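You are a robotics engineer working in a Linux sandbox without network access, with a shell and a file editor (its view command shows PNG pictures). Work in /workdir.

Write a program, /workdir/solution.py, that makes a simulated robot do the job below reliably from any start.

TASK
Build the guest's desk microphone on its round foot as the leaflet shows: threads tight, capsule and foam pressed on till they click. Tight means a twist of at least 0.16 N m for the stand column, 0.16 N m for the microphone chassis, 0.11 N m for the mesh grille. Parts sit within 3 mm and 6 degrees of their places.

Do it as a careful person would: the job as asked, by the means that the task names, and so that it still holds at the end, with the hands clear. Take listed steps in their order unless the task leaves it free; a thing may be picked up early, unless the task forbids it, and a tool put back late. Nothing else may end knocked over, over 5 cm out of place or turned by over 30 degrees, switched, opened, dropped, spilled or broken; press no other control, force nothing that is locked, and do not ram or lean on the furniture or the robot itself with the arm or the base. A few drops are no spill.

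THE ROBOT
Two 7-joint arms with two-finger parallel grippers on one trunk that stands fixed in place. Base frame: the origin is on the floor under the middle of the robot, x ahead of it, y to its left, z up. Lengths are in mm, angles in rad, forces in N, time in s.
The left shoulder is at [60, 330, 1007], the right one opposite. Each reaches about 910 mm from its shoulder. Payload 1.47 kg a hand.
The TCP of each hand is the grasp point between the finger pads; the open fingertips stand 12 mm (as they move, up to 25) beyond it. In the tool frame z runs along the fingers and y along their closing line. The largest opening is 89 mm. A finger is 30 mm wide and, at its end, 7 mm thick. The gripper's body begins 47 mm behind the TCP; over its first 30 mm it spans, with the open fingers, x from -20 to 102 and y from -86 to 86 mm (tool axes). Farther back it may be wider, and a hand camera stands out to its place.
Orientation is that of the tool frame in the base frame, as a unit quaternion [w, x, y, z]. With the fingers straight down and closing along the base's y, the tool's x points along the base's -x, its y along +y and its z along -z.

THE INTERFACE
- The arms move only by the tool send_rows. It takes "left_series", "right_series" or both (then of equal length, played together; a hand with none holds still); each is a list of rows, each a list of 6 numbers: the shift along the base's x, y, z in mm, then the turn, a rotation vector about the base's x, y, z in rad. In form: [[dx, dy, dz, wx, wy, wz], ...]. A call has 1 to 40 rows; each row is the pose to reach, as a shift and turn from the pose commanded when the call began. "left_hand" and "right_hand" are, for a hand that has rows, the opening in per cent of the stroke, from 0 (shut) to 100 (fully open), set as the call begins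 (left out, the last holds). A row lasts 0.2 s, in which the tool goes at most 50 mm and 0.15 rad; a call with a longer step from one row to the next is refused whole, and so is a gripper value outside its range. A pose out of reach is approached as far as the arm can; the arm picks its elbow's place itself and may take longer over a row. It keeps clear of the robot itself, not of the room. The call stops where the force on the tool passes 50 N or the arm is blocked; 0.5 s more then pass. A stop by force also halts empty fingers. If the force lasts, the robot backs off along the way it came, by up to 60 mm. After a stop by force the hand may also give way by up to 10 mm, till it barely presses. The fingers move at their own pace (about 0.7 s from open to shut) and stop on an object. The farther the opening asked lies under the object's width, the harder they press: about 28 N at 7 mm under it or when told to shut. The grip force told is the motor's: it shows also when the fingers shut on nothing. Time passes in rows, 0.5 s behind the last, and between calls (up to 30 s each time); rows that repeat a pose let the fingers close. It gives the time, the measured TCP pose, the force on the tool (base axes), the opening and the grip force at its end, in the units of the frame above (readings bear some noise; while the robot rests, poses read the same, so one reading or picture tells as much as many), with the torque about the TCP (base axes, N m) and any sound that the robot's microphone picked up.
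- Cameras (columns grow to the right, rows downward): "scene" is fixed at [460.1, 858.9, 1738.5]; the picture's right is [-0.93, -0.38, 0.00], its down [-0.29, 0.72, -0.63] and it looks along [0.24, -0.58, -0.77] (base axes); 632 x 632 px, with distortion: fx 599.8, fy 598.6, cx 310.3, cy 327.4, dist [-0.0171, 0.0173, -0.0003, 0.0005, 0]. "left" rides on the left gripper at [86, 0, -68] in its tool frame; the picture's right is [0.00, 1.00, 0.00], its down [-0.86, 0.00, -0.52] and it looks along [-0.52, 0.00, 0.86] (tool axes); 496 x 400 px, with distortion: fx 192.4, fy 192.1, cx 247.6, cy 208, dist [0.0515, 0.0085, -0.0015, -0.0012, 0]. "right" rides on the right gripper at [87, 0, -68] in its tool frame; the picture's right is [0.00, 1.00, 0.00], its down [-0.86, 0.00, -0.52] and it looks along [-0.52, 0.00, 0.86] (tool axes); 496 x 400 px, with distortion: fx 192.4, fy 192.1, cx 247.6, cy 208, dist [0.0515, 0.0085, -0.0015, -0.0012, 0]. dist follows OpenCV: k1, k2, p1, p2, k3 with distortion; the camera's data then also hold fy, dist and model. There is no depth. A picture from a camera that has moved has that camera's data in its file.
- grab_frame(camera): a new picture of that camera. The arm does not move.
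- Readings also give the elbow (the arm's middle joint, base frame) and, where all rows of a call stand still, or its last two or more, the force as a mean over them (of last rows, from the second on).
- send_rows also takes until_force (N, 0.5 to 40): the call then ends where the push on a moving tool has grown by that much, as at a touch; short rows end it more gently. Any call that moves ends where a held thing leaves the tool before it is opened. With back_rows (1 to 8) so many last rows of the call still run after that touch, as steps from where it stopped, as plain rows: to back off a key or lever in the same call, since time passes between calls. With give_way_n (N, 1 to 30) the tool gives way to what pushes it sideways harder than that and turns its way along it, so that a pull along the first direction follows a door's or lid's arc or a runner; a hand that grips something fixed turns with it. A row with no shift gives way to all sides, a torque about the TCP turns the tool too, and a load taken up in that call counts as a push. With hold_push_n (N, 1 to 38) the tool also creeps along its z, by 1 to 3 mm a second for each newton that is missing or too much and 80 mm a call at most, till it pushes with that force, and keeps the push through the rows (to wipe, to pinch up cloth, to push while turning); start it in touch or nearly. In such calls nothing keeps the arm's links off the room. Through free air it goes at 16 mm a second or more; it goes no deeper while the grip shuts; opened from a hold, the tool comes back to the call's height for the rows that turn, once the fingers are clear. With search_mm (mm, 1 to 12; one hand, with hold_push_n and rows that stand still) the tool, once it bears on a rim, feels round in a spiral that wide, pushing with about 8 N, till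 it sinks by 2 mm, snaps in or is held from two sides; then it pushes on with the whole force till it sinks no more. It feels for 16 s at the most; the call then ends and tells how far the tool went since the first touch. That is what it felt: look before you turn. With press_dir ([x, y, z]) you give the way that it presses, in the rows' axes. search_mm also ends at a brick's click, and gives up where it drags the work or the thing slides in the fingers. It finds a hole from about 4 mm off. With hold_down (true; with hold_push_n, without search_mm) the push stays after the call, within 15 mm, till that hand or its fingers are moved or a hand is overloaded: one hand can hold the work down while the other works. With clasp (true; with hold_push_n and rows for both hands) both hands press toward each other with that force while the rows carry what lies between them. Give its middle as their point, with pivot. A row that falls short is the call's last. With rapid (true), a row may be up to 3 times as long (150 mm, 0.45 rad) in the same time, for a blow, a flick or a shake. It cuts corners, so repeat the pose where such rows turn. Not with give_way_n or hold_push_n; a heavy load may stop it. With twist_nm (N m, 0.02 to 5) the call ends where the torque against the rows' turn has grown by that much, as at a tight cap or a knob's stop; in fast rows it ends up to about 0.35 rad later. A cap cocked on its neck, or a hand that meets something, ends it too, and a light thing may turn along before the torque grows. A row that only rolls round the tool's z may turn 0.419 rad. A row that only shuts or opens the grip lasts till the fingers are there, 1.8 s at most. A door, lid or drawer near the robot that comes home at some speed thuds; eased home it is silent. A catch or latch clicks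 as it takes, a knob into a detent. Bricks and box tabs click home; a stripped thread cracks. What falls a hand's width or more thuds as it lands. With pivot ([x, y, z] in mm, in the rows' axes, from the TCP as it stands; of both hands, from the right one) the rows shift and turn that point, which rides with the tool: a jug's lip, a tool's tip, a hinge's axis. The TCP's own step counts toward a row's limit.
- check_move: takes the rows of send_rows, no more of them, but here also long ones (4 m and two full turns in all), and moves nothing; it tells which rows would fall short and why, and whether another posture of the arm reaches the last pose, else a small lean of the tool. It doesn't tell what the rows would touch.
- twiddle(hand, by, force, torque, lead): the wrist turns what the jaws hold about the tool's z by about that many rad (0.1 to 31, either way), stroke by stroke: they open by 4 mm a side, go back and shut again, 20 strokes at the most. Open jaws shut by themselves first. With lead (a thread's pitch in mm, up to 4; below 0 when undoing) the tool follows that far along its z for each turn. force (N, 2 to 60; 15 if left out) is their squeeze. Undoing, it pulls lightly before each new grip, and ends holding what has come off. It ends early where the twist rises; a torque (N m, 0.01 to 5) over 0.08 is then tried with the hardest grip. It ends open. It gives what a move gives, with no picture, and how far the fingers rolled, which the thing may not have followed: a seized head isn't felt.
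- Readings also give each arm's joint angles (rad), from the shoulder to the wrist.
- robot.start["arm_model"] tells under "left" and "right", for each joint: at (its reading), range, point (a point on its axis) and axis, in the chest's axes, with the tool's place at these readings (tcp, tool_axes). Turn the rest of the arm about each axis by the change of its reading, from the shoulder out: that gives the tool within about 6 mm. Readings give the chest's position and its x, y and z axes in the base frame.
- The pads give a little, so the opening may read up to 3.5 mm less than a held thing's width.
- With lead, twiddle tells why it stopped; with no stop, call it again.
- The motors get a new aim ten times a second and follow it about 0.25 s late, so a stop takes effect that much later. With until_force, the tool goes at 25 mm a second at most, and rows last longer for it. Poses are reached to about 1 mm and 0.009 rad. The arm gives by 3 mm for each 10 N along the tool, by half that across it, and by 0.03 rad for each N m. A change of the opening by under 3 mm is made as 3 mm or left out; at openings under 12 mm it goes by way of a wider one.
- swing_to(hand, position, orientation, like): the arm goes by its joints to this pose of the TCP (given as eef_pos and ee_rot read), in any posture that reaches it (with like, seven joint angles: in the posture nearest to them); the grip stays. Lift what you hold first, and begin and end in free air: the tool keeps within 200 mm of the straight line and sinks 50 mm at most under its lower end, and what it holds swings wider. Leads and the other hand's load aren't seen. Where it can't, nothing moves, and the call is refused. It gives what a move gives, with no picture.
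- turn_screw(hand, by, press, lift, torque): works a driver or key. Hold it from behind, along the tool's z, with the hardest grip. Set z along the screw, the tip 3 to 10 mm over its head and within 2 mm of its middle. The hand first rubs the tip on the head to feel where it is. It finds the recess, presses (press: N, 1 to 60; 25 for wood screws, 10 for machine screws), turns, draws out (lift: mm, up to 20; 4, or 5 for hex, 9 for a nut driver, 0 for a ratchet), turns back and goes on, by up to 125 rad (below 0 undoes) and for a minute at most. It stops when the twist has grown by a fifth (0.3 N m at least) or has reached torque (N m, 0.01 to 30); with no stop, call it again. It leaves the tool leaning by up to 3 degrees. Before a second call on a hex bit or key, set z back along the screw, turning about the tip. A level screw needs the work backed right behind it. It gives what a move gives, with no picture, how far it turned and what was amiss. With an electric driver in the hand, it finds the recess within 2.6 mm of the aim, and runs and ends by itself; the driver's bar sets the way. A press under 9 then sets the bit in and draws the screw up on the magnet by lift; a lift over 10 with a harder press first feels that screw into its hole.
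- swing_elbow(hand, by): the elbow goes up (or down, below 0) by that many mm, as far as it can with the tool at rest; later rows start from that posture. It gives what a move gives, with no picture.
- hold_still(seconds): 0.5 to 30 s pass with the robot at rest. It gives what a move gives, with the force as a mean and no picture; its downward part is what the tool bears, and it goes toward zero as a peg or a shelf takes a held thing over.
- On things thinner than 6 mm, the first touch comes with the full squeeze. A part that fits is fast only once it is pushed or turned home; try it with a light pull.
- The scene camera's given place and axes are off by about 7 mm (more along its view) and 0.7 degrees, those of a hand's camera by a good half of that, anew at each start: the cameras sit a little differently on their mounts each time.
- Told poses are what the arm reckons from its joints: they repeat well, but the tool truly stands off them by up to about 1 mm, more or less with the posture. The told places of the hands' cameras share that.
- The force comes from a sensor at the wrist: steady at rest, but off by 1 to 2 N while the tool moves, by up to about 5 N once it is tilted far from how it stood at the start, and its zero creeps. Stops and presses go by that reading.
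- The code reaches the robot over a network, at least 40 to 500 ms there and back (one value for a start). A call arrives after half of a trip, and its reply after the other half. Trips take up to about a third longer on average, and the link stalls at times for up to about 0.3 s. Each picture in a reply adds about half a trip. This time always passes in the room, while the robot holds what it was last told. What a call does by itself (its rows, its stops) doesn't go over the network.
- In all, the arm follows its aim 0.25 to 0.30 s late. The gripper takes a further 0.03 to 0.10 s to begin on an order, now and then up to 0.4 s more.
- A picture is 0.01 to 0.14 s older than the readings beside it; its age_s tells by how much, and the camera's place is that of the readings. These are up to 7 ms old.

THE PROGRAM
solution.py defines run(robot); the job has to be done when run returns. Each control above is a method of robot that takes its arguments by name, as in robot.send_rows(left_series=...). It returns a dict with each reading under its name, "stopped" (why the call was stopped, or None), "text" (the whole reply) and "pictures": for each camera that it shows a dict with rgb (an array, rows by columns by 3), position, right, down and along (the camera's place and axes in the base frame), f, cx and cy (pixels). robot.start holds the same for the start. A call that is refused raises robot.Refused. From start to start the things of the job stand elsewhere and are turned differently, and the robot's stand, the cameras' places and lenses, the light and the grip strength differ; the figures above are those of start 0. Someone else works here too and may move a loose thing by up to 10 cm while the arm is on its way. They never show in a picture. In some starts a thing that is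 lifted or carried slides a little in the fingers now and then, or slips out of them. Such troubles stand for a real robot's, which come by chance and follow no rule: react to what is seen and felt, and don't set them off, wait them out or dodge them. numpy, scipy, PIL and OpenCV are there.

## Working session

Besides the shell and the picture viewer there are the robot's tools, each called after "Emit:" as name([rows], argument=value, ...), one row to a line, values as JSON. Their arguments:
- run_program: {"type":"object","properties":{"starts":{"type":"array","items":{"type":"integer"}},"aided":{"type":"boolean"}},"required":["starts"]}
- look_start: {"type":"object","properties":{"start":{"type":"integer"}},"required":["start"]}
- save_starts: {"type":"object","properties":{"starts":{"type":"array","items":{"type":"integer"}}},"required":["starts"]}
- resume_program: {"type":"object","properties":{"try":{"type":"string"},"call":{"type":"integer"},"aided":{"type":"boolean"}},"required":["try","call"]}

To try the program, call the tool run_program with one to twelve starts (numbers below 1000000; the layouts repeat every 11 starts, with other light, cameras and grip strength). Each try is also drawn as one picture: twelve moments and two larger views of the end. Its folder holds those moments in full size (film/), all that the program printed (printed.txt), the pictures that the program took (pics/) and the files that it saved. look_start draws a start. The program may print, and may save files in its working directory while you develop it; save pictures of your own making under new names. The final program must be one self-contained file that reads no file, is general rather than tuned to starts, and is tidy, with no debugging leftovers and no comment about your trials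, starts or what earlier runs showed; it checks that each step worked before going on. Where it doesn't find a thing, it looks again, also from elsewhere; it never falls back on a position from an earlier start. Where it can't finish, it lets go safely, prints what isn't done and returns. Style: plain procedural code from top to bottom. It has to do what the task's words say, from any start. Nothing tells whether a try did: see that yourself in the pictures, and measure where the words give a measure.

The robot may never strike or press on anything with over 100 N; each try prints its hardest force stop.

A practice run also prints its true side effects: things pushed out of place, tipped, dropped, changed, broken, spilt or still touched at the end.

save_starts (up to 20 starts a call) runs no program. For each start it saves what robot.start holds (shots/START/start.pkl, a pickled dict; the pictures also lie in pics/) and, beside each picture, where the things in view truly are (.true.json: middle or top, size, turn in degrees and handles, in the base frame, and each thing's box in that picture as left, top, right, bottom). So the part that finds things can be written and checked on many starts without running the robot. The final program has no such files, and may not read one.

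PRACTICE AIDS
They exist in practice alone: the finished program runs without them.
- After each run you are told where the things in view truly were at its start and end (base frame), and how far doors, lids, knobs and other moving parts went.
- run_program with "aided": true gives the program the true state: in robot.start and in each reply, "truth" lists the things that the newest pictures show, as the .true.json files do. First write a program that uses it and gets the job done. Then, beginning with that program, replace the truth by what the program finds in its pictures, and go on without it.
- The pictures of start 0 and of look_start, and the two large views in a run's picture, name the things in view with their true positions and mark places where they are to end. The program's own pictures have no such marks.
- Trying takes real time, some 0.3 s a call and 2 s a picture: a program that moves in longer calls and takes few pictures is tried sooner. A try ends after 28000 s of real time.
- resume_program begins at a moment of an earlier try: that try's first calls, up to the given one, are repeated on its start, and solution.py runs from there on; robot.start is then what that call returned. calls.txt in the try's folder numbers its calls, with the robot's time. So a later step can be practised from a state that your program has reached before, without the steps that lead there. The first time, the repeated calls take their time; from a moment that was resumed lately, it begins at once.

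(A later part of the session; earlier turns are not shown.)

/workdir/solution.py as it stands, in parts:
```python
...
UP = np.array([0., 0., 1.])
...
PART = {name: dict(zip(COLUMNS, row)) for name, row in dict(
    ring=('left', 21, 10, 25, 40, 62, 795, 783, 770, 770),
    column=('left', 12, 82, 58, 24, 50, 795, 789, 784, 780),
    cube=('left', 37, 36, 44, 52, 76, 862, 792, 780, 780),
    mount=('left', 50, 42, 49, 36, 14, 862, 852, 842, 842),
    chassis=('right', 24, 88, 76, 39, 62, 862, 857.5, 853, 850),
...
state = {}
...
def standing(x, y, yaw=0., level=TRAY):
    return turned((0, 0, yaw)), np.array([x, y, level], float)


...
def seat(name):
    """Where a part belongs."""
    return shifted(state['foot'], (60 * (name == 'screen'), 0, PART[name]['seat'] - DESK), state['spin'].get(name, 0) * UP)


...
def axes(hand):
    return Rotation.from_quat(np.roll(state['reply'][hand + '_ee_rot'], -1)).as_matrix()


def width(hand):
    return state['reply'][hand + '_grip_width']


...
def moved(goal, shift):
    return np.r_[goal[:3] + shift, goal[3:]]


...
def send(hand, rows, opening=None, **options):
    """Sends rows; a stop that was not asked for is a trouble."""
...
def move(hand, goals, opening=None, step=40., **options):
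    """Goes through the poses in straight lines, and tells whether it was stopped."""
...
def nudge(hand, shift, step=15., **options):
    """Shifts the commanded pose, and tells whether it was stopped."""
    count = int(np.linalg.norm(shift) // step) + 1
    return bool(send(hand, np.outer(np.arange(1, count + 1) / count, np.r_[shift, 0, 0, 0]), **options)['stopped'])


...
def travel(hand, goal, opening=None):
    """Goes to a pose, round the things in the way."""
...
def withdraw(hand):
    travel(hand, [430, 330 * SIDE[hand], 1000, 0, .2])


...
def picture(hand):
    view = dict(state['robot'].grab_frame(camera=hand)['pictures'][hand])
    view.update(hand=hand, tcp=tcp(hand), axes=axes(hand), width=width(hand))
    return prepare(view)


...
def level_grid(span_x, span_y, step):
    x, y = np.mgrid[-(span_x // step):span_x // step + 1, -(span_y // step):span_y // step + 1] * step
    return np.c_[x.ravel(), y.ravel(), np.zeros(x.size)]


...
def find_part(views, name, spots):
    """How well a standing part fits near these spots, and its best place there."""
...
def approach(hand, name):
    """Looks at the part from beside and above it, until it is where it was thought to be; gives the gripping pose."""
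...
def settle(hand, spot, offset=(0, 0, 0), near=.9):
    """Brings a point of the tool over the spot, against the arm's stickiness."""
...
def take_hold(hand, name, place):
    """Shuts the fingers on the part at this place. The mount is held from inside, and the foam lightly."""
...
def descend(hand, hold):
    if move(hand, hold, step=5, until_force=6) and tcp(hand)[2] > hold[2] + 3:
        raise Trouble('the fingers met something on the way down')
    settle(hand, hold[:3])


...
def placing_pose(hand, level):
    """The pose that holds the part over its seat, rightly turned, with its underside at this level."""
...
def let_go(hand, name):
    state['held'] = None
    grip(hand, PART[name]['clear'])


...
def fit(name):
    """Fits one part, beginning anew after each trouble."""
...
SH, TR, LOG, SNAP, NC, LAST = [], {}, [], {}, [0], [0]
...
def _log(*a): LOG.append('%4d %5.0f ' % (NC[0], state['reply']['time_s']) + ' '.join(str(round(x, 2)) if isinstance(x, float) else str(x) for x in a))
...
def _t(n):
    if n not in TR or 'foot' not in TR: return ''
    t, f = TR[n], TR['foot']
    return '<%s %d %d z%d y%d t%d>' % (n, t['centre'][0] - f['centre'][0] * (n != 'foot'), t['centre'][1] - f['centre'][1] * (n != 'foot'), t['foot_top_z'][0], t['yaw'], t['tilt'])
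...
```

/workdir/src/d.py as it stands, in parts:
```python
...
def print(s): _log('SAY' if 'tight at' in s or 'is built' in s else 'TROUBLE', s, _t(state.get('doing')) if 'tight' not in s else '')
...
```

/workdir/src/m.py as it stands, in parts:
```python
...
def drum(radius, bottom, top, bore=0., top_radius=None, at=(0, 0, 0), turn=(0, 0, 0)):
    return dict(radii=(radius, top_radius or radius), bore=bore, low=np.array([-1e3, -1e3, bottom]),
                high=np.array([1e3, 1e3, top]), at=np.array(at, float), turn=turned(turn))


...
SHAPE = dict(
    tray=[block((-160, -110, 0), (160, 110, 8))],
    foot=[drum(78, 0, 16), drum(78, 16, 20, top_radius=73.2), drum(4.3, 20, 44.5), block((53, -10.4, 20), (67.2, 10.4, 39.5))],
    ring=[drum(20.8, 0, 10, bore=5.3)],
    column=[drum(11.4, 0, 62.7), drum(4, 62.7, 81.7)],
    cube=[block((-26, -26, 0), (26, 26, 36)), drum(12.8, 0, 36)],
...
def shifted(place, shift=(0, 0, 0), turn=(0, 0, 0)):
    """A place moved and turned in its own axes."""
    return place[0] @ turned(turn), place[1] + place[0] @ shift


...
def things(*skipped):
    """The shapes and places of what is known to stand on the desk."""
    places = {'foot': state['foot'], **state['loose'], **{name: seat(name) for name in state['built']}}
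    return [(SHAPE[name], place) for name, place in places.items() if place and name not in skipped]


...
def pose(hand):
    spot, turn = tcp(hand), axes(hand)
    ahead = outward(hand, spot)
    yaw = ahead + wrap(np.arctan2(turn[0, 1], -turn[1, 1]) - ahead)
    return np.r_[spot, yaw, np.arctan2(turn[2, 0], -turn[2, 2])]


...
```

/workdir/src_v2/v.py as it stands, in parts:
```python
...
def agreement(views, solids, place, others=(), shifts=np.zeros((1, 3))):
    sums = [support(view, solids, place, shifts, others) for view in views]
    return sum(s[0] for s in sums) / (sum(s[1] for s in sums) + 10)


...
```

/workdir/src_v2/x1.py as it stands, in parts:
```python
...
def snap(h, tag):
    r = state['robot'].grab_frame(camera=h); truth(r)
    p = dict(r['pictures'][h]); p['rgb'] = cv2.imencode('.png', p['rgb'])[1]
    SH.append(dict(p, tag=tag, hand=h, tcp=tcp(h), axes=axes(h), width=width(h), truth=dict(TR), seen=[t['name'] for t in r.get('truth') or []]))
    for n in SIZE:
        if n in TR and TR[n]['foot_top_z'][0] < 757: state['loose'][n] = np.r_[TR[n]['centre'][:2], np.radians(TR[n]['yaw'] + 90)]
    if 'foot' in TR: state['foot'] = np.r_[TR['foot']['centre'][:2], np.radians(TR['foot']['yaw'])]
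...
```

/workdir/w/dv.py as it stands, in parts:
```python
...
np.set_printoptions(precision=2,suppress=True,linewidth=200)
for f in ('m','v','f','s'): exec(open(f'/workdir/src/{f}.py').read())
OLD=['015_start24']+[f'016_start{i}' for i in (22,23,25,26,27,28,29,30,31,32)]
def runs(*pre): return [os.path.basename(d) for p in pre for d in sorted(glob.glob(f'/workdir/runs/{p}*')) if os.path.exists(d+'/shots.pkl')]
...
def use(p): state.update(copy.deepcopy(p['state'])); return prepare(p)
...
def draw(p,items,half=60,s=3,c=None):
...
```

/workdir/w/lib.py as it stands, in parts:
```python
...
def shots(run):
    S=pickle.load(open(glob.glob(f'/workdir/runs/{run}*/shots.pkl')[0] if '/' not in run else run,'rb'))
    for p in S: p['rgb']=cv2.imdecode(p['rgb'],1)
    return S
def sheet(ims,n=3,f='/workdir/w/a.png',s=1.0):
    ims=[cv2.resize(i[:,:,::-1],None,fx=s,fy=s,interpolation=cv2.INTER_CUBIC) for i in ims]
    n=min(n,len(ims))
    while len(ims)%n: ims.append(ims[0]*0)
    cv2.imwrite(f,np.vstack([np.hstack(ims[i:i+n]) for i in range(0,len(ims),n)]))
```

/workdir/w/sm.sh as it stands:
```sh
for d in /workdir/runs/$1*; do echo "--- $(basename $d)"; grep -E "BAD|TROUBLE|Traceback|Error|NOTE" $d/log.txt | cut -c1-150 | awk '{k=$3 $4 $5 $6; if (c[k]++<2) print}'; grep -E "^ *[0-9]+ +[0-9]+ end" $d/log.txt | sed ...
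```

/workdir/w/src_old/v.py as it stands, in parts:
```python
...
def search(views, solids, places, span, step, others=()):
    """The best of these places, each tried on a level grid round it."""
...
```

View /workdir/w/a.png

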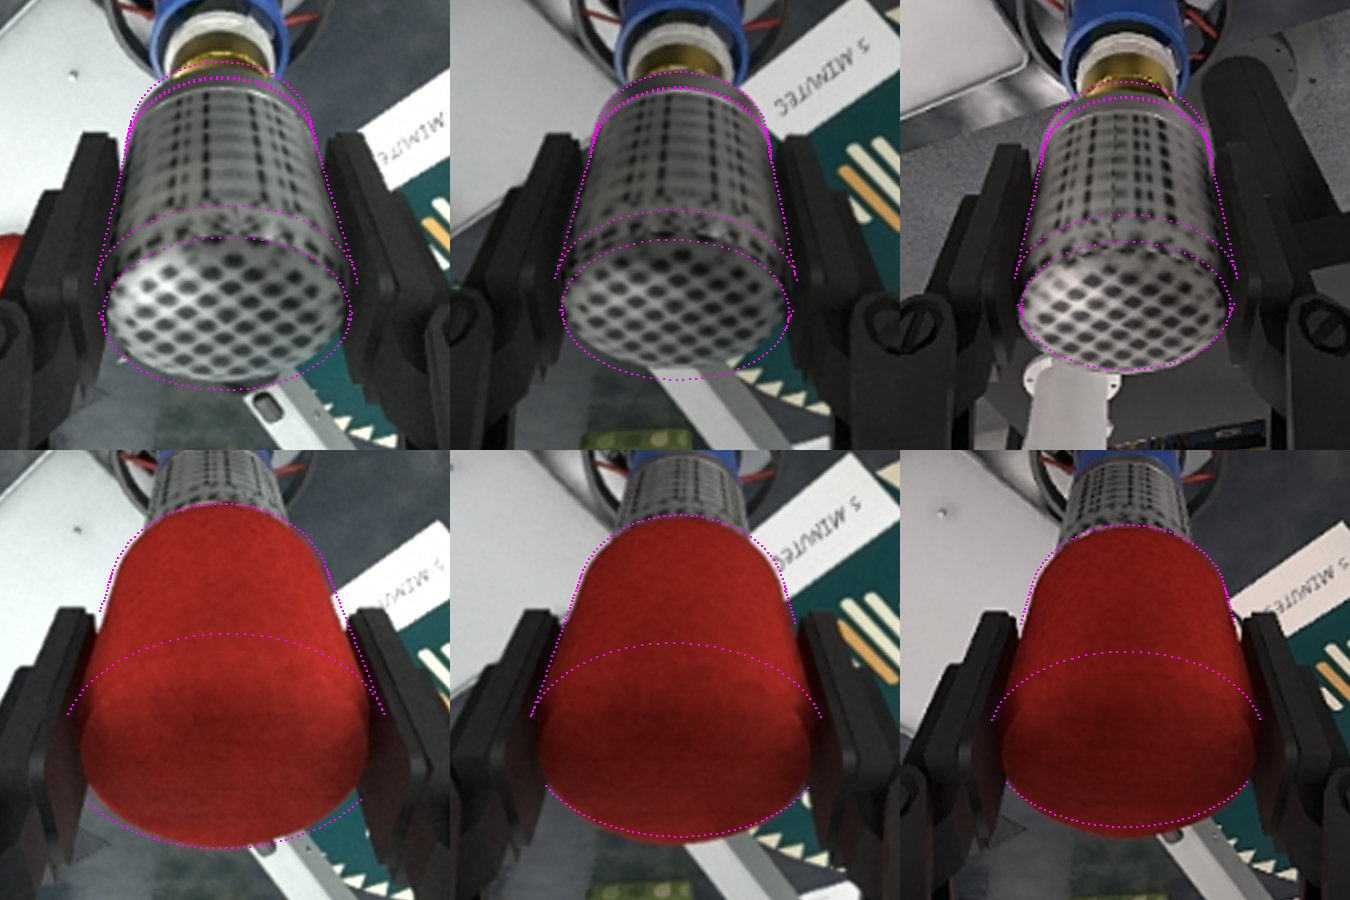

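```bash
cd /workdir; for r in 024_start47 024_start50 024_start45 019_start34 019_start44; do echo == $r; awk '/hold foam/{p=1} /===== screen/{p=0} p' runs/$r/log.txt | sed 's/ q \[[^]]*\]//; s/fit_part\///' | grep -v -E "settle|work|overview|find" | cut -c1-175 | head -13; done; python3 - <<'E'
import json
for t in json.load(open('/workdir/shots/0/pics/000_scene.true.json')):
    if isinstance(t,dict) and ('wind' in t.get('name','') or 'grille' in t.get('name','')): print(t)
E
```

```text
== 024_start47
 396   594 hold foam 56.3 [2.4 0. ] [-0.6  0.  40.1] [-0.5  1.   0.2  0. ]
 397   594    . pick_up/nudge r 5 [ 677.8 -385.9  842.9] F [0.5 0.2 0.2] 0.0 w 56.0 <foam 53 -383 z802 y-84 t0>  
 398   596    . bring_over/travel/move r 30 [ 625.8   -2.9 1039.4] F [0.4 0.3 1. ] 0.01 w 56.3 <foam 1 -1 z999 y-84 t0>  
 399   603 held 57 [-1.1  0.  39.3] [-0.5 -0.6  1.1  0. ]
 400   603    . bring_over/move r 1 [ 625.6   -2.5 1039.5] F [0.3 0.5 0.3] 0.01 w 56.0 <foam 0 0 z999 y-84 t0>  
 401   604    . lower/move r 3 [ 625.7   -2.2 1027.7] F [0.1 0.6 0.5] 0.01 w 56.0 <foam 0 0 z987 y-84 t0>  
 402   605    . lower/nudge r 11 [625.5  -2.4 985.3] F [0.3 0.5 0.1] 0.01 w 58.4 <foam 0 0 z945 y-84 t0>  
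 403   608    . lower/nudge r 8 [625.6  -2.1 981.2] F [ 0.2 -0.1  1.5] 0.01 w 58.4 <foam 0 0 z941 y-84 t0>  ['stopped in row 6 (right hand): the force']
 403   610 lowered [-0.1  0.2  1.9] <foam 0 0 z941 y-84 t0> False
 404   610    . let_go/grip r 1 [625.6  -2.1 981.1] F [0.3 0.3 0.6] 0.01 w 81.5 <foam 0 0 z941 y-84 t0>  
 405   611    . fit/nudge r 4 [ 625.8   -1.8 1029.3] F [0.5 0.7 0.1] 0.0 w 81.5 <foam 0 0 z941 y-84 t0>  
 406   612    . press_home/travel/move r 14 [ 632.9    1.2 1033.8] F [0.3 0.3 0.6] -0.01 w 12.2 <foam 0 0 z941 y-84 t0>  
 407   616    . press_home/nudge r 15 [ 633.2    1.  1021.7] F [0.  0.  0.6] 0.02 w 12.2 <foam 0 0 z940 y-84 t0>  ['heard: snap', 'stopped in row 10 (right hand): the forc']
== 024_start50
 401   614 hold foam 56.3 [2.4 0. ] [-1.3 -0.  40.6] [-0.2  0.2  0.1  0. ]
 402   614    . pick_up/nudge r 5 [ 663.6 -324.3  843.6] F [-0.2  0.3 -0.3] -0.03 w 56.0 <foam 80 -377 z803 y-88 t0>  
 403   616    . bring_over/travel/move r 25 [ 584.9   54.8 1039.4] F [-0.2  0.5 -0.2] -0.03 w 56.0 <foam 1 2 z999 y-88 t0>  
 404   622 held 59 [-1.7  0.  39.4] [ 0.1 -0.3  1.   0. ]
 405   622    . bring_over/move r 1 [ 583.5   54.2 1040.3] F [ 0.   0.2 -0.3] -0.03 w 56.0 <foam 0 1 z1000 y-88 t0>  
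 406   623    . lower/move r 3 [ 583.3   54.3 1027.6] F [-0.3  0.2 -0.2] -0.03 w 56.0 <foam 0 1 z987 y-88 t0>  
 410   627    . lower/nudge r 11 [583.4  54.3 984.5] F [-0.3 -0.4 -0.3] -0.04 w 58.0 <foam 0 1 z944 y-87 t2>  
 411   630    . lower/nudge r 7 [583.3  54.4 980.6] F [-0.4 -0.7  1.2] -0.02 w 58.5 <foam 0 1 z941 y-88 t1>  ['stopped in row 6 (right hand): the force']
 411   632 lowered [-0.5 -0.3  1.2] <foam 0 1 z941 y-88 t1> False
 412   632    . let_go/grip r 1 [584.   54.8 980.3] F [-0.2  0.2 -0.2] -0.03 w 81.5 <foam 0 0 z941 y-88 t0>  
 413   633    . fit/nudge r 4 [ 584.3   54.6 1029.3] F [ 0.   0.  -0.8] -0.02 w 81.5 <foam 0 0 z941 y-88 t0>  
 414   634    . press_home/travel/move r 14 [ 584.7   54.3 1033.4] F [-0.4  0.1  0.1] -0.04 w 11.5 <foam 0 0 z941 y-88 t0>  
 415   638    . press_home/nudge r 15 [ 584.3   53.7 1020.7] F [-0.1  0.1  0.4] -0.03 w 11.5 <foam 0 0 z941 y-88 t0>  ['stopped in row 8 (right hand): the force']
== 024_start45
 398   654 hold foam 55.5 [2.4 0. ] [ 0.8 -0.  41.4] [-0.3 -0.2 -0.   0. ]
 399   654    . pick_up/nudge r 5 [ 691.  -314.1  843.7] F [ 0.5 -0.5  0.7] -0.01 w 55.2 <foam 108 -360 z802 y-91 t0>  
 400   656    . bring_over/travel/move r 24 [ 584.    45.2 1040.6] F [ 0.2 -0.2  0.7] -0.01 w 55.2 <foam 0 0 z999 y-91 t0>  
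 401   662 held 59 [-1.5  0.  43.6] [ 2.1 -1.8 -2.   0. ]
 402   662    . bring_over/move r 1 [ 581.6   47.3 1043.6] F [ 0.6 -0.3  0.7] -0.01 w 55.2 <foam -2 2 z1002 y-91 t0>  
 403   664    . lower/move r 3 [ 581.7   47.  1032.3] F [ 0.6 -0.6  1. ] 0.0 w 55.2 <foam -2 2 z991 y-91 t0>  
 404   665    . lower/nudge r 11 [ 582.    47.6 1018.3] F [ 0.8 -0.1  1. ] -0.01 w 58.5 <foam -1 2 z974 y-92 t6>  ['stopped in row 6 (right hand): the force']
 405   667 held 60 [-2.6 -0.  40.9] [ 1.8 -2.  -0.6  0. ]
 406   667    . lower/nudge r 1 [ 582.3   47.1 1023.9] F [ 0.7 -0.4  0.9] -0.02 w 58.5 <foam -1 1 z980 y-92 t6>  
 410   671    . lower/nudge r 10 [ 581.7   47.  1002.1] F [ 0.9 -0.8  0.1] -0.01 w 58.5 <foam -1 1 z958 y-92 t6>  ['stopped in row 8 (right hand): the force']
 411   673 held 61 [-2.5 -0.  40.6] [ 1.5 -1.6 -0.6  0. ]
 412   673    . lower/nudge r 1 [ 581.7   47.6 1009.6] F [ 1.4 -1.8  1.3] 0.0 w 58.5 <foam -1 2 z966 y-92 t6>  
 416   677    . lower/nudge r 6 [ 580.4   48.2 1006.4] F [ 1.5 -0.4  0.8] 0.0 w 58.5 <foam -2 2 z961 y-92 t8>  ['stopped in row 3 (right hand): the force']
== 019_start34
 388   603 hold foam 56.4 [2.6 0. ] [-0.1 -0.  40.8] [-0.6 -0.4  0.   0. ]
 389   603    . pick_up/nudge r 5 [ 694.4 -312.2  829. ] F [-0.4 -0.3  0.4] 0.0 w 56.8 <foam 112 -366 z754 y-90 t0>  ['stopped in row 4 (right hand): the held thing left the t
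 389   604 TROUBLE foam it slipped out of the fingers <foam 112 -366 z754 y-90 t0>
 390   604    . recover/grip r 1 [ 694.3 -311.9  828.5] F [-0.3 -0.2  0.2] -0.01 w 81.9 <foam 112 -366 z754 y-90 t0>  
 391   605    . recover/nudge r 5 [ 694.4 -312.2  889.6] F [-0.1 -0.3  0. ] -0.01 w 81.9 <foam 112 -366 z754 y-90 t0>  
 392   607    . withdraw/travel/move r 20 [ 430.2 -330.3 1000. ] F [-0.1 -0.1  0.2] 0.01 w 81.9 <foam 112 -366 z754 y-90 t0>  
 393   612    . recover/unfold/move r 2 [ 429.9 -329.2 1059.5] F [-0.2 -0.4  0.2] -0.01 w 88.7 <foam 112 -366 z754 y-90 t0>  
 394   613    . recover/unfold r 0 [ 500.1 -370.  1059.6] F [-0.2 -0.3  0.1] 0.05 w 88.7 <foam 112 -366 z754 y-90 t0>  
 402   621 ===== foam
 403   621    . approach/travel/move r 20 [ 715.1 -346.2  870.8] F [-0.2 -0.3  0.2] 0.0 w 81.9 <foam 112 -366 z754 y-90 t0>  
 405   627    . approach/travel/move r 2 [ 695.4 -311.2  846.5] F [ 0.3 -0.1  0.7] 0.0 w 81.9 <foam 112 -366 z754 y-90 t0>  
 407   629    . pick_up/move r 1 [ 693.7 -312.3  837.8] F [-0.1  0.1  0.4] 0.0 w 81.9 <foam 112 -366 z754 y-90 t0>  
 408   631    . pick_up/move r 9 [ 695.4 -311.3  796.6] F [-0.3 -0.3  0.6] 0.0 w 81.9 <foam 112 -366 z754 y-90 t0>  
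== 019_start44
 374   611 hold foam 57.0 [2.4 0. ] [-0.2 -0.  41.3] [ 0.2 -0.1  0.3  0. ]
 375   611    . pick_up/nudge r 5 [ 679.9 -383.7  843.6] F [-0.4  0.1  0. ] 0.01 w 55.9 <foam 58 -381 z802 y-94 t0>  
 376   612    . bring_over/travel/move r 24 [ 622.1   -1.4 1041. ] F [-0.4  0.1  0.1] 0.0 w 56.2 <foam 0 2 z999 y-94 t1>  
 377   618 held 59 [-1.8  0.  40.6] [ 1.4 -0.7  0.4  0. ]
 378   618    . bring_over/move r 1 [ 621.9   -1.3 1040.8] F [-0.2  0.1  0.2] 0.01 w 56.2 <foam 0 2 z999 y-94 t0>  
 379   620    . lower/move r 3 [ 621.7   -1.  1028.6] F [-0.3  0.3  0. ] 0.0 w 55.9 <foam 0 2 z987 y-94 t0>  
 380   621    . lower/nudge r 11 [ 621.6   -1.5 1018.9] F [-0.1 -0.1 -0.1] 0.01 w 58.8 <foam 0 2 z976 y-95 t4>  ['stopped in row 5 (right hand): the force']
 381   622 held 60 [-0.8  0.  38.7] [ 0.2 -1.   1.2  0. ]
 382   622    . lower/nudge r 1 [ 621.5   -1.1 1024.4] F [-0.2 -0.1 -0.2] 0.01 w 58.8 <foam 0 2 z982 y-95 t4>  
 384   624    . lower/nudge r 10 [ 622.4   -1.9 1004.8] F [-0.2 -0.7  0.1] 0.01 w 58.8 <foam 0 1 z964 y-94 t2>  ['stopped in row 7 (right hand): the force']
 385   626 held 61 [-0.5  0.  38.5] [ 0.8 -0.2  1.3  0. ]
 386   626    . lower/nudge r 1 [ 622.7   -1.9 1009.4] F [-1.4 -2.3 -0.8] 0.01 w 58.8 <foam 1 1 z968 y-94 t2>  
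 390   630    . lower/nudge r 7 [ 621.1   -1.  1005. ] F [-0.4 -1.4 -0.7] 0.01 w 58.5 <foam -1 2 z961 y-95 t5>  ['stopped in row 4 (right hand): the force']
```

```bash
cd /workdir
cat > w/mkr.py <<'E'
import sys,pickle,base64,re
run,part=sys.argv[1:3]
log=open(f'/workdir/runs/{run}/log.txt').read()
call=int(re.search(r'^ *(\d+) +\d+ ===== '+part,log,re.M)[1])
st=pickle.load(open(f'/workdir/runs/{run}/snap.pkl','rb'))[call]
src=''.join(open(f'/workdir/src/{f}.py').read() for f in 'mvfsd')
src+='\nimport base64\nST=pickle.loads(base64.b64decode(%r))\nFROM=%r\n'%(base64.b64encode(pickle.dumps(st)),part)
src+='''
def rest():
    working = PART[FROM]['hand']
    for name, part in list(PART.items())[list(PART).index(FROM):]:
        if part['hand'] != working:
            withdraw(working); working = part['hand']
        fit(name)
    withdraw(working)
def build():
    state.update(ST); rest()
'''
if len(sys.argv)>3: src+=open(sys.argv[3]).read()
open('/workdir/solution.py','w').write(src); print('call',call)
E
cat > w/x7.py <<'E'
def rest():
    h, n = 'right', 'foam'
    hold = approach(h, n); home = state['loose'][n]
    for op, dx, dy in (53, 0, 0), (53, 1.5, 0), (53, 0, 1.5), (53, -2.5, 0), (50, 0, 0), (50, 1.5, 0), (50, 0, 1.5), (50, -2.5, 0), (45, 0, 0), (45, -2, 0), (53, 3, 1):
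        t = TR[n]; pl = standing(*t['centre'][:2], 0, 754)
        move(h, np.r_[pl[1][:2], 845, hold[3:]], 82)
        pl = find_part([picture(h)], n, level_grid(20, 20, 3) + pl[1])[1]
        hd = np.r_[pl[1][:2], 795, hold[3:]]
        descend(h, hd); PART[n]['held'] = op; take_hold(h, n, pl); held = state['held']
        _log('NOTE grip', op, width(h), state['reply'][h + '_grasp_force'])
        try:
            nudge(h, 48 * UP, 10); travel(h, placing_pose(h, 1000)); picture(h)
            off = axes(h) @ [dx, dy, 0]
            move(h, moved(placing_pose(h, 988), off), step=5); settle(h, seat(n)[1] + off, held['place'][1], .5)
            o = [_t(n)]
            for k in range(4):
                s = nudge(h, -10 * UP, 4, until_force=8); o.append((s, width(h), _t(n), state['reply'][h + '_ft_force']))
                if s: break
            _log('NOTE', op, dx, dy, *o)
            if dx == 3: break
            move(h, moved(placing_pose(h, 1000), off), step=5); _log('NOTE up', width(h), _t(n))
            travel(h, moved(hd, 48 * UP)); move(h, moved(hd, -4 * UP), step=4, until_force=3)
        except Trouble as e: _log('NOTE', e, _t(n))
        let_go(h, n); nudge(h, 50 * UP)
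    let_go(h, n); send(h, np.zeros((6, 6))); _log('NOTE released', _t(n))
E
python3 w/mkr.py 024_start47 foam w/x7.py; sed -n 385,392p runs/024_start47/calls.txt | cut -c1-120
```

```text
call 388
385 579.0 s send_rows
386 580.0 s send_rows
387 581.4 s send_rows
388 581.4 s grab_frame
389 586.9 s send_rows
390 586.9 s grab_frame
391 588.3 s send_rows
392 588.3 s grab_frame
```

Emit:
resume_program(try="024_start47", call=388, aided=true)

```text
start 47: the program ran to its end; ended at 917 s after 178 calls; force stops 0; side effects: none; picture: runs/025_start47/film.png
truly, at the start (base frame, mm): damper ring middle [576.0, 193.0, 759.0], turned -94.0 degrees; logo cube middle [592.0, 402.0, 772.0], turned -94.0 degrees; shock mount middle [684.0, 355.0, 775.0], turned -94.0 degrees; preamp board middle [578.0, -397.0, 781.0], turned -84.0 degrees; body sleeve middle [566.0, -298.0, 786.0], turned -84.0 degrees; pop screen middle [690.0, 177.0, 868.0], turned -94.0 degrees; stand column middle [584.0, 298.0, 795.0], turned -94.0 degrees; microphone chassis middle [556.0, -198.0, 798.0], turned -84.0 degrees; microphone capsule middle [655.0, -188.0, 769.0], turned -84.0 degrees; mesh grille middle [666.0, -287.0, 779.0], turned -84.0 degrees; foam windscreen middle [676.0, -387.0, 781.0], turned -84.0 degrees; microphone parts tray middle [616.0, -293.0, 758.0], turned -84.0 degrees; round stand foot middle [670.0, 0.0, 772.0], turned -90.0 degrees; stand parts tray middle [639.0, 298.0, 762.0], turned -94.0 degrees; host boom swivel middle [814.0, -187.0, 847.0], turned to -0.0 degrees (shut 0.0, open 40.0); guest boom swivel middle [804.0, 171.0, 847.0], turned to -0.0 degrees (shut 0.0, open 40.0)
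truly, at the end (base frame, mm): damper ring middle [626.0, -3.0, 775.0], turned -34.0 degrees; logo cube middle [626.0, -3.0, 798.0], turned -91.0 degrees; shock mount middle [627.0, -3.0, 863.0], turned -89.0 degrees; body sleeve middle [627.0, -3.0, 902.0], turned -85.0 degrees; pop screen middle [690.0, 177.0, 868.0], turned -94.0 degrees; stand column middle [627.0, -3.0, 821.0], turned -135.0 degrees; microphone chassis middle [627.0, -3.0, 894.0], turned -92.0 degrees; microphone capsule middle [627.0, -3.0, 947.0], turned -65.0 degrees; mesh grille middle [627.0, -3.0, 959.0], turned -70.0 degrees; foam windscreen middle [697.0, -85.0, 781.0], turned -167.0 degrees; microphone parts tray middle [618.0, -292.0, 758.0], turned -83.0 degrees; stand parts tray middle [639.0, 298.0, 762.0], turned -94.0 degrees; guest fader middle [640.0, -635.0, 788.0], slid to 60.0 (shut 0.0, open 60.0); guest boom swivel middle [804.0, 171.0, 847.0], turned to -0.0 degrees (shut 0.0, open 40.0); host boom swivel middle [814.0, -187.0, 847.0], turned to -0.0 degrees (shut 0.0, open 40.0); dial middle [680.0, 630.0, 798.0], turned to 0.0 degrees (shut 0.0, open 355.0)
truly, parts that move: host boom swivel turns from 0 (shut) to 40 (open) degrees: -0 at the start, -0 to -0 on the way, -0 at the end; guest boom swivel turns from 0 (shut) to 40 (open) degrees: -0 at the start, -0 to -0 on the way, -0 at the end; dial turns from 0 (shut) to 355 (open) degrees: 0 at the start, 0 to 0 on the way, 0 at the end; guest fader slides from 0 (shut) to 60 (open) mm: 60 at the start, 60 to 60 on the way, 60 at the end; guest mute button slides from 0 (shut) to 2 (open) mm: -0 at the start, -0 to -0 on the way, -0 at the end; guest gain knob turns from 0 (shut) to 270 (open) degrees: 135 at the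 start, 135 to 135 on the way, 135 at the end
```

```bash
cd /workdir; grep -E "NOTE|Trace|Error|TROUBLE" runs/025_start47/log.txt | sed 's/foam //g; s/ y-\?[0-9]*//g; s/False, //g' | cut -c1-290; tail -12 runs/025_start47/log.txt | sed 's/ q \[[^]]*\]//'| cut -c1-170
```

```text
   8   596 NOTE grip 53 53.5 1.5
  16   611 NOTE 53 0 0 <1 0 z987 t1> (58.4, '<0 0 z977 t1>', [0.9, 0.3, 0.5]) (58.4, '<1 0 z968 t1>', [0.1, 0.3, 0.5]) (58.4, '<0 0 z957 t1>', [0.1, 0.4, 0.4]) (58.4, '<0 0 z947 t1>', [0.1, 0.3, 0.5])
  17   614 NOTE up 58.4 <1 0 z1000 t1>
  25   631 NOTE grip 53 54.2 4.0
  36   649 NOTE 53 1.5 0 <-1 2 z987 t0> (58.4, '<-1 1 z978 t1>', [0.6, -0.6, 1.7]) (58.4, '<-1 1 z965 t5>', [-0.8, 0.1, 0.4]) (58.4, '<-1 1 z958 t5>', [-0.3, 0.2, 3.5]) (True, 58.4, '<-1 1 z955 t5>', [0.2, 0.3, -0.1])
  37   652 NOTE up 58.4 <0 1 z997 t5>
  45   671 NOTE grip 53 53.9 0.6
  54   688 NOTE 53 0 1.5 <2 1 z987 t0> (58.4, '<2 1 z979 t1>', [0.0, -0.6, 3.0]) (True, 58.4, '<1 0 z978 t0>', [0.2, 0.5, 0.6])
  55   689 NOTE up 58.4 <2 3 z999 t1>
  63   706 NOTE grip 53 52.5 2.3
  74   726 NOTE 53 -2.5 0 <2 -2 z987 t0> (58.4, '<1 -1 z977 t2>', [0.1, -0.1, 0.0]) (58.4, '<1 -1 z967 t2>', [-0.2, 0.5, 0.4]) (58.4, '<1 -1 z957 t2>', [-0.3, 0.5, 0.3]) (58.4, '<1 -1 z946 t2>', [-1.6, 2.0, 1.8])
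  75   728 NOTE up 58.4 <3 -1 z1000 t2>
  84   746 NOTE grip 50 49.3 3.6
  86   749 NOTE it slipped out of the fingers <55 -385 z850 t0>
  92   757 NOTE grip 50 50.8 2.7
 101   772 NOTE 50 1.5 0 <-1 1 z988 t0> (56.3, '<-1 1 z978 t2>', [0.5, 0.4, 1.0]) (True, 58.4, '<-1 1 z977 t2>', [1.2, -0.4, 1.9])
 102   774 NOTE up 58.4 <-2 2 z999 t2>
 111   792 NOTE grip 50 48.6 3.5
 120   809 NOTE 50 0 1.5 <2 1 z988 t0> (49.3, '<1 1 z982 t3>', [0.1, 1.3, 4.7]) (58.1, '<0 1 z972 t1>', [-0.7, -1.0, -0.1]) (58.1, '<0 1 z964 t1>', [-2.6, -2.2, 2.6]) (58.4, '<0 0 z954 t1>', [-2.8, -2.7, 2.9])
 121   812 NOTE up 58.4 <1 3 z1004 t1>
 129   829 NOTE grip 50 50.0 3.0
 138   842 NOTE 50 -2.5 0 <1 -1 z989 t0> (56.0, '<1 -1 z978 t1>', [0.3, 1.3, 0.3]) (True, 58.4, '<0 -1 z978 t1>', [0.5, 0.6, 0.2])
 139   844 NOTE up 58.4 <1 -2 z1001 t1>
 147   860 NOTE grip 45 46.9 6.6
 155   874 NOTE 45 0 0 <0 0 z987 t0> (45.8, '<-1 1 z982 t2>', [0.1, 1.2, 6.1]) (46.5, '<-1 0 z982 t3>', [0.1, 0.6, 6.3]) (55.3, '<-1 0 z977 t2>', [-1.0, 0.4, 4.3]) (56.7, '<-1 1 z964 t2>', [0.4, 0.6, 0.2])
 156   877 NOTE up 56.7 <-1 1 z1016 t2>
 164   894 NOTE grip 45 44.8 6.4
 172   907 NOTE it slipped out of the fingers <1 -2 z983 t1>
 174   910 TROUBLE Stopped: the arm fell short of its goal. Not fitted: foam, screen. <70 -82 z745 t167>
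 170   904    . rest/settle/nudge r 1 [ 627.6   -4.1 1030.6] F [0.1 0.8 0.1] 0.01 w 44.8 <foam 1 -2 z992 y-88 t0>  
 171   904    . rest/nudge r 3 [ 627.6   -4.1 1022.7] F [1.4 0.2 3.5] 0.0 w 44.8 <foam 1 -2 z984 y-88 t0>  
 172   906    . rest/nudge r 3 [ 627.8   -4.8 1015.8] F [0.5 0.  1. ] 0.03 w 44.4 <foam 1 -2 z983 y-88 t1>  ['stopped in row 3 (right hand): the held thing left the tool;
 172   907 NOTE it slipped out of the fingers <foam 1 -2 z983 y-88 t1>
 173   907    . rest/let_go/grip r 1 [ 627.8   -4.8 1015.8] F [0.3 0.3 0.2] 0.02 w 81.5 <foam 55 -90 z739 y-168 t147>  ['heard: thud']
 174   908    . rest/nudge r 4 [ 627.3   -4.8 1056. ] F [0.2 0.5 0.4] 0.01 w 81.5 <foam 70 -82 z745 y-167 t167>  ['right hand out of reach, approached as far as the arm c
 174   910 TROUBLE Stopped: the arm fell short of its goal. Not fitted: foam, screen. <foam 70 -82 z745 y-167 t167>
 175   910    . free_hand/nudge l 3 [ 429.2  329.8 1029.7] F [ 0.8  0.2 -0.3] 0.03 w 14.3 <foam 70 -82 z745 y-167 t167>  
 176   911    . withdraw/travel/move l 1 [ 430.3  330.2 1000.6] F [ 0.7 -0.3 -0.1] 0.04 w 14.3 <foam 70 -82 z745 y-167 t167>  
 177   912    . free_hand/nudge r 1 [ 627.3   -4.8 1056.9] F [0.2 0.  0. ] 0.03 w 81.5 <foam 70 -82 z745 y-167 t167>  
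 178   913    . withdraw/travel/move r 18 [ 429.5 -330.4  999.9] F [ 0.  -0.1  0.5] 0.02 w 81.5 <foam 70 -82 z745 y-167 t167>  
 178   917 end <foot 627 -3 z750 y-90 t0> <ring -1 0 z770 y-34 t0> <column 0 0 z780 y-135 t0> <cube -1 0 z780 y-91 t0> <mount 0 0 z842 y-89 t0> <chassis 0 0 z850 y-92 t0>
```

```bash
cd /workdir; awk '$1>=82 && $1<=89' runs/025_start47/log.txt | sed 's/ q \[[^]]*\]//'| cut -c1-200; grep -h "left the tool" runs/0{17,19,2[0-4]}*/log.txt | sed 's/ q \[[^]]*\]//; s/F \[[^]]*\]//; s/(.*//' | cut -c1-150
```

```text
  82   740    . rest/descend/move r 10 [ 680.8 -389.2  795.1] F [0.6 0.7 0.6] 0.01 w 82.2 <foam 55 -385 z754 y-84 t0>  
  83   743    . descend/settle/nudge r 1 [ 680.7 -387.7  795.6] F [0.4 0.4 0.4] 0.02 w 82.2 <foam 55 -385 z754 y-84 t0>  
  84   744    . rest/take_hold/grip r 1 [ 680.5 -388.   796.3] F [0.1 0.  2.4] 0.01 w 49.3 <foam 55 -385 z754 y-84 t0>  
  84   746 hold foam 49.3 [2.4 0. ] [-0.2 -0.  42.2] [-0.3 -0.1  0.1  0. ]
  84   746 NOTE grip 50 49.3 3.6
  85   746    . rest/nudge r 5 [ 680.3 -389.   843.4] F [0.4 0.  0. ] 0.0 w 50.8 <foam 55 -386 z801 y-84 t0>  
  86   748    . rest/travel/move r 24 [ 680.8 -388.3  892.3] F [ 0.   0.8 -0.1] 0.01 w 48.6 <foam 55 -385 z850 y-84 t0>  ['stopped in row 3 (right hand): the held thing left the tool; the commanded po
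  86   749 NOTE it slipped out of the fingers <foam 55 -385 z850 y-84 t0>
  87   749    . rest/let_go/grip r 1 [ 681.  -388.3  892. ] F [0.  0.3 0.4] 0.01 w 81.5 <foam 56 -385 z754 y-83 t0>  ['heard: thud']
  88   750    . rest/nudge r 4 [ 680.5 -387.8  942.3] F [0.  0.7 0.3] 0.0 w 81.5 <foam 56 -385 z754 y-83 t0>  
  89   751    . rest/move r 3 [ 681.9 -388.4  845. ] F [0.6 0.2 0.3] 0.01 w 81.5 <foam 56 -385 z754 y-83 t0>  
 559   803    . _run_code/push_foot_back/nudge r 3 [600.   53.8 787.6]  0.0 w 60.0 q7 -2.6 <screen 0 -65 z770 y-90 t3> ['stopped in row 3 
 641  1109    . _run_code/push_foot_back/nudge r 3 [546.7   3.1 787.7]  0.08 w 59.8 q7 -2.5 <screen -2 -64 z770 y-92 t2> ['stopped in row 3 
 237   385    . fit_part/pick_up/nudge r 5 [ 593.  -310.4  866.8]  0.0 w 0.0 <board 11 -366 z754 y-91 t4>  ['stopped in row 5 
 389   603    . fit_part/pick_up/nudge r 5 [ 694.4 -312.2  829. ]  0.0 w 56.8 <foam 112 -366 z754 y-90 t0>  ['stopped in row 4 
 418   687    . push_foot_back/nudge r 3 [549.4   0.3 785.2]  0.01 w 60.1 <screen 5 -60 z768 y-90 t3>  ['stopped in row 3 
 436   719    . push_foot_back/nudge r 3 [505.1  44.7 785.8]  -0.06 w 60.0 <screen 1 -60 z768 y-93 t3>  ['stopped in row 3 
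 177   292    . fit_part/pick_up/nudge r 5 [ 618.  -195.2  878. ]  0.01 w 0.0 <chassis 7 -199 z754 y-88 t0>  ['stopped in row 5 
 374   609    . pick_up/take_hold/grip r 1 [ 680.  -384.   795.6]  0.01 w 57.0 <foam 58 -381 z754 y-94 t0>  ['stopped in row 1 
 484   765    . push_foot_back/nudge r 3 [545.2  -1.3 786.4]  -0.02 w 59.9 <screen 0 -63 z770 y-90 t2>  ['stopped in row 3 
 168   316    . pick_up/nudge r 5 [ 587.8 -275.5  863.1]  0.0 w 14.8 <sleeve -34 -269 z754 y-100 t0>  ['stopped in row 5 
 197   342    . fit_part/pick_up/nudge r 5 [ 555.6 -198.3  878.3]  -0.01 w 0.0 <chassis -62 -197 z754 y-85 t0>  ['stopped in row 5 
 391   593    . fit_part/pick_up/nudge r 5 [ 711.2 -449.5  803.4]  0.0 w 56.4 <foam 92 -399 z762 y-88 t0>  ['stopped in row 1 
 397   665    . fit_part/pick_up/nudge r 5 [ 735.3 -339.6  826.9]  -0.01 w 56.0 <foam 144 -388 z767 y-93 t0>  ['stopped in row 4 
 425   660    . fit_screen/push_foot_back/nudge r 3 [550.2  52.7 785.8]  -0.03 w 59.9 <screen 18 155 z754 y-86 t2>  ['stopped in row 3 
```

```bash
cd /workdir; cat > w/x7.py <<'E'
def rest():
    h, n = 'right', 'foam'
    hold = approach(h, n); PART[n]['held'] = 54
    descend(h, hold); take_hold(h, n, state['loose'][n]); held = state['held']
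    nudge(h, 48 * UP, 10); travel(h, placing_pose(h, 1000)); picture(h)
    for dx, dy, z in (2, 0, 968), (2, 1, 972), (-3, 0, 972), (0, 2, 972), (0, -2, 975), (3, 0, 975), (2, 0, 978), (2, 1, 980):
        try:
            off = axes(h) @ [dx, dy, 0]
            move(h, moved(placing_pose(h, 988), off), step=5); settle(h, seat(n)[1] + off, state['held']['place'][1], .5)
            o = [_t(n)]
            s = nudge(h, (z - 988) * UP, 2, until_force=10); o.append((s, width(h), _t(n), state['reply'][h + '_ft_force'], state['reply'][h + '_torque']))
            let_go(h, n); o.append(_t(n)); send(h, np.zeros((6, 6))); o.append(_t(n))
            _log('NOTE', dx, dy, z, *o)
            pl = standing(*seat(n)[1][:2], 0, TR[n]['foot_top_z'][0])
            move(h, np.r_[pl[1] + 41 * UP, pose(h)[3], 0], step=10); settle(h, pl[1]); take_hold(h, n, pl); _log('NOTE regrip', width(h), _t(n))
        except Trouble as e:
            _log('NOTE', e, _t(n), width(h)); state['held'] = held
        move(h, placing_pose(h, 998), step=5); _log('NOTE up', width(h), _t(n))
E
python3 w/mkr.py 024_start47 foam w/x7.py
```

```text
call 388
```

Emit:
resume_program(try="024_start47", call=388, aided=true)

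```text
start 47: the program ran to its end; ended at 725 s after 82 calls; force stops 0; side effects: none; picture: runs/026_start47/film.png
truly, at the start (base frame, mm): damper ring middle [576.0, 193.0, 759.0], turned -94.0 degrees; logo cube middle [592.0, 402.0, 772.0], turned -94.0 degrees; shock mount middle [684.0, 355.0, 775.0], turned -94.0 degrees; preamp board middle [578.0, -397.0, 781.0], turned -84.0 degrees; body sleeve middle [566.0, -298.0, 786.0], turned -84.0 degrees; pop screen middle [690.0, 177.0, 868.0], turned -94.0 degrees; stand column middle [584.0, 298.0, 795.0], turned -94.0 degrees; microphone chassis middle [556.0, -198.0, 798.0], turned -84.0 degrees; microphone capsule middle [655.0, -188.0, 769.0], turned -84.0 degrees; mesh grille middle [666.0, -287.0, 779.0], turned -84.0 degrees; foam windscreen middle [676.0, -387.0, 781.0], turned -84.0 degrees; microphone parts tray middle [616.0, -293.0, 758.0], turned -84.0 degrees; round stand foot middle [670.0, 0.0, 772.0], turned -90.0 degrees; stand parts tray middle [639.0, 298.0, 762.0], turned -94.0 degrees; host boom swivel middle [814.0, -187.0, 847.0], turned to -0.0 degrees (shut 0.0, open 40.0); guest boom swivel middle [804.0, 171.0, 847.0], turned to -0.0 degrees (shut 0.0, open 40.0)
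truly, at the end (base frame, mm): damper ring middle [626.0, -3.0, 775.0], turned -34.0 degrees; logo cube middle [626.0, -3.0, 798.0], turned -91.0 degrees; shock mount middle [627.0, -3.0, 863.0], turned -89.0 degrees; body sleeve middle [627.0, -3.0, 902.0], turned -85.0 degrees; pop screen middle [690.0, 177.0, 868.0], turned -94.0 degrees; stand column middle [626.0, -3.0, 821.0], turned -135.0 degrees; microphone chassis middle [626.0, -3.0, 894.0], turned -92.0 degrees; mesh grille middle [626.0, -3.0, 959.0], turned -70.0 degrees; foam windscreen middle [678.0, -386.0, 781.0], turned -93.0 degrees; microphone parts tray middle [617.0, -292.0, 758.0], turned -83.0 degrees; stand parts tray middle [639.0, 298.0, 762.0], turned -94.0 degrees; guest fader middle [640.0, -635.0, 788.0], slid to 60.0 (shut 0.0, open 60.0); guest boom swivel middle [804.0, 171.0, 847.0], turned to -0.0 degrees (shut 0.0, open 40.0); host boom swivel middle [814.0, -187.0, 847.0], turned to -0.0 degrees (shut 0.0, open 40.0); dial middle [680.0, 630.0, 798.0], turned to 0.0 degrees (shut 0.0, open 355.0); binder clip middle [810.0, -290.0, 758.0], turned -70.0 degrees
truly, parts that move: host boom swivel turns from 0 (shut) to 40 (open) degrees: -0 at the start, -0 to -0 on the way, -0 at the end; guest boom swivel turns from 0 (shut) to 40 (open) degrees: -0 at the start, -0 to -0 on the way, -0 at the end; guest fader slides from 0 (shut) to 60 (open) mm: 60 at the start, 60 to 60 on the way, 60 at the end; dial turns from 0 (shut) to 355 (open) degrees: 0 at the start, 0 to 0 on the way, 0 at the end; guest mute button slides from 0 (shut) to 2 (open) mm: -0 at the start, -0 to -0 on the way, -0 at the end
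```

```bash
cd /workdir; grep -E "NOTE|Trace|Error|TROUBLE" runs/026_start47/log.txt | sed 's/foam //g; s/ y-\?[0-9]*//g; s/False, //g' | cut -c1-220
```

```text
  14   609 NOTE 2 0 968 <-1 2 z988 t1> (58.4, '<-1 1 z966 t5>', [0.6, 0.0, 0.1], [-0.03, 0.09, 0.0]) <0 -1 z941 t0> <0 -1 z941 t0>
  16   612 NOTE the fingers did not close on it <1 0 z941 t0> 58.4
  17   615 NOTE up 58.4 <1 0 z997 t1>
  22   622 NOTE 2 1 972 <0 2 z989 t0> (58.4, '<0 1 z978 t1>', [0.8, -0.3, 7.2], [-0.25, 0.13, 0.01]) <1 0 z941 t0> <1 0 z941 t0>
  25   626 NOTE the fingers did not close on it <1 0 z941 t1> 58.1
  26   629 NOTE up 58.1 <0 1 z1003 t1>
  30   636 NOTE -3 0 972 <2 -2 z995 t0> (58.1, '<2 -1 z979 t0>', [-0.3, 1.1, 1.3], [0.03, 0.1, 0.02]) <0 0 z941 t0> <0 0 z941 t0>
  32   638 NOTE the fingers did not close on it <1 0 z941 t0> 58.4
  33   641 NOTE up 58.4 <1 0 z999 t0>
  40   650 NOTE 0 2 972 <2 2 z990 t1> (58.4, '<1 0 z976 t0>', [-1.3, -0.7, 0.8], [-0.15, 0.17, 0.01]) <0 -1 z941 t0> <0 -1 z941 t0>
  42   653 NOTE the fingers did not close on it <0 -1 z941 t0> 58.4
  43   656 NOTE up 58.4 <1 -1 z998 t0>
  48   663 NOTE 0 -2 975 <-1 -1 z989 t0> (58.4, '<0 -1 z976 t0>', [1.1, 1.2, 0.9], [0.0, 0.02, 0.02]) <1 0 z941 t0> <1 0 z941 t0>
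  50   666 NOTE the fingers did not close on it <0 -1 z941 t0> 58.4
  51   669 NOTE up 58.4 <1 0 z998 t1>
  55   675 NOTE 3 0 975 <-2 2 z990 t0> (58.4, '<-1 1 z979 t1>', [0.5, -0.9, 3.2], [-0.18, -0.02, -0.01]) <1 0 z941 t0> <1 0 z941 t0>
  57   678 NOTE the fingers did not close on it <1 -1 z941 t0> 58.8
  58   681 NOTE up 58.8 <0 0 z998 t0>
  63   688 NOTE 2 0 978 <-1 1 z988 t0> (58.8, '<0 0 z979 t0>', [0.7, 0.1, 1.2], [-0.04, 0.06, 0.01]) <1 0 z941 t0> <1 0 z941 t0>
  65   691 NOTE the fingers did not close on it <1 -1 z941 t0> 58.8
  66   694 NOTE up 58.8 <1 0 z998 t0>
  71   700 NOTE 2 1 980 <1 2 z988 t0> (58.8, '<0 2 z980 t0>', [0.1, 0.2, 0.4], [-0.01, 0.04, 0.01]) <1 0 z941 t0> <1 0 z941 t0>
  73   703 NOTE the fingers did not close on it <1 -1 z941 t0> 58.4
  74   706 NOTE up 58.4 <1 0 z998 t0>
```

```bash
cd /workdir
cd w; cat > t21.py <<'E'
from dv import *
ims=[]
for r in runs('024'):
    for p in shots(r):
        if p['tag']!='look_at_screen': continue
        use(p); sh=level_grid(13,13,.5); s=seat('screen')
        o=[]
        for solids in SHAPE['screen'][3:],[drum(3,125,152),SHAPE['screen'][3]]:
            a=agreement([p],solids,s,things(),sh); o.append((sh[a.argmax()][:2]*114/190,round(a.max(),2)))
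        t=np.array(p['truth']['screen']['centre'][:2])-p['truth']['foot']['centre'][:2]-[0,-60]
        print(r,t,*o)
        d=sh[a.argmax()]
        ims.append(draw(p,[('screen',shifted(s,turn=np.cross(UP,d@s[0])/190))],120,1.5))
sheet(ims[:6],3)
E
python3 t21.py
```

```text
024_start45 [-4.  0.] (array([-3.6, -0.3]), np.float64(0.34)) (array([-3.6, -0.3]), np.float64(0.34))
024_start46 [ 0. -3.] (array([-5.7, -3.9]), np.float64(0.31)) (array([-5.7, -3.9]), np.float64(0.31))
024_start46 [ 0. -4.] (array([-0.9, -5.1]), np.float64(0.37)) (array([-0.9, -5.1]), np.float64(0.37))
024_start46 [-1.  3.] (array([ 6.3, -1.5]), np.float64(0.29)) (array([ 6.3, -1.5]), np.float64(0.29))
024_start46 [0. 2.] (array([-0.6,  1.8]), np.float64(0.4)) (array([-0.6,  1.8]), np.float64(0.4))
024_start47 [0. 2.] (array([0.6, 2.1]), np.float64(0.49)) (array([0.6, 2.1]), np.float64(0.49))
024_start50 [0. 0.] (array([ 0.3, -0.6]), np.float64(0.4)) (array([ 0.3, -0.6]), np.float64(0.4))
```

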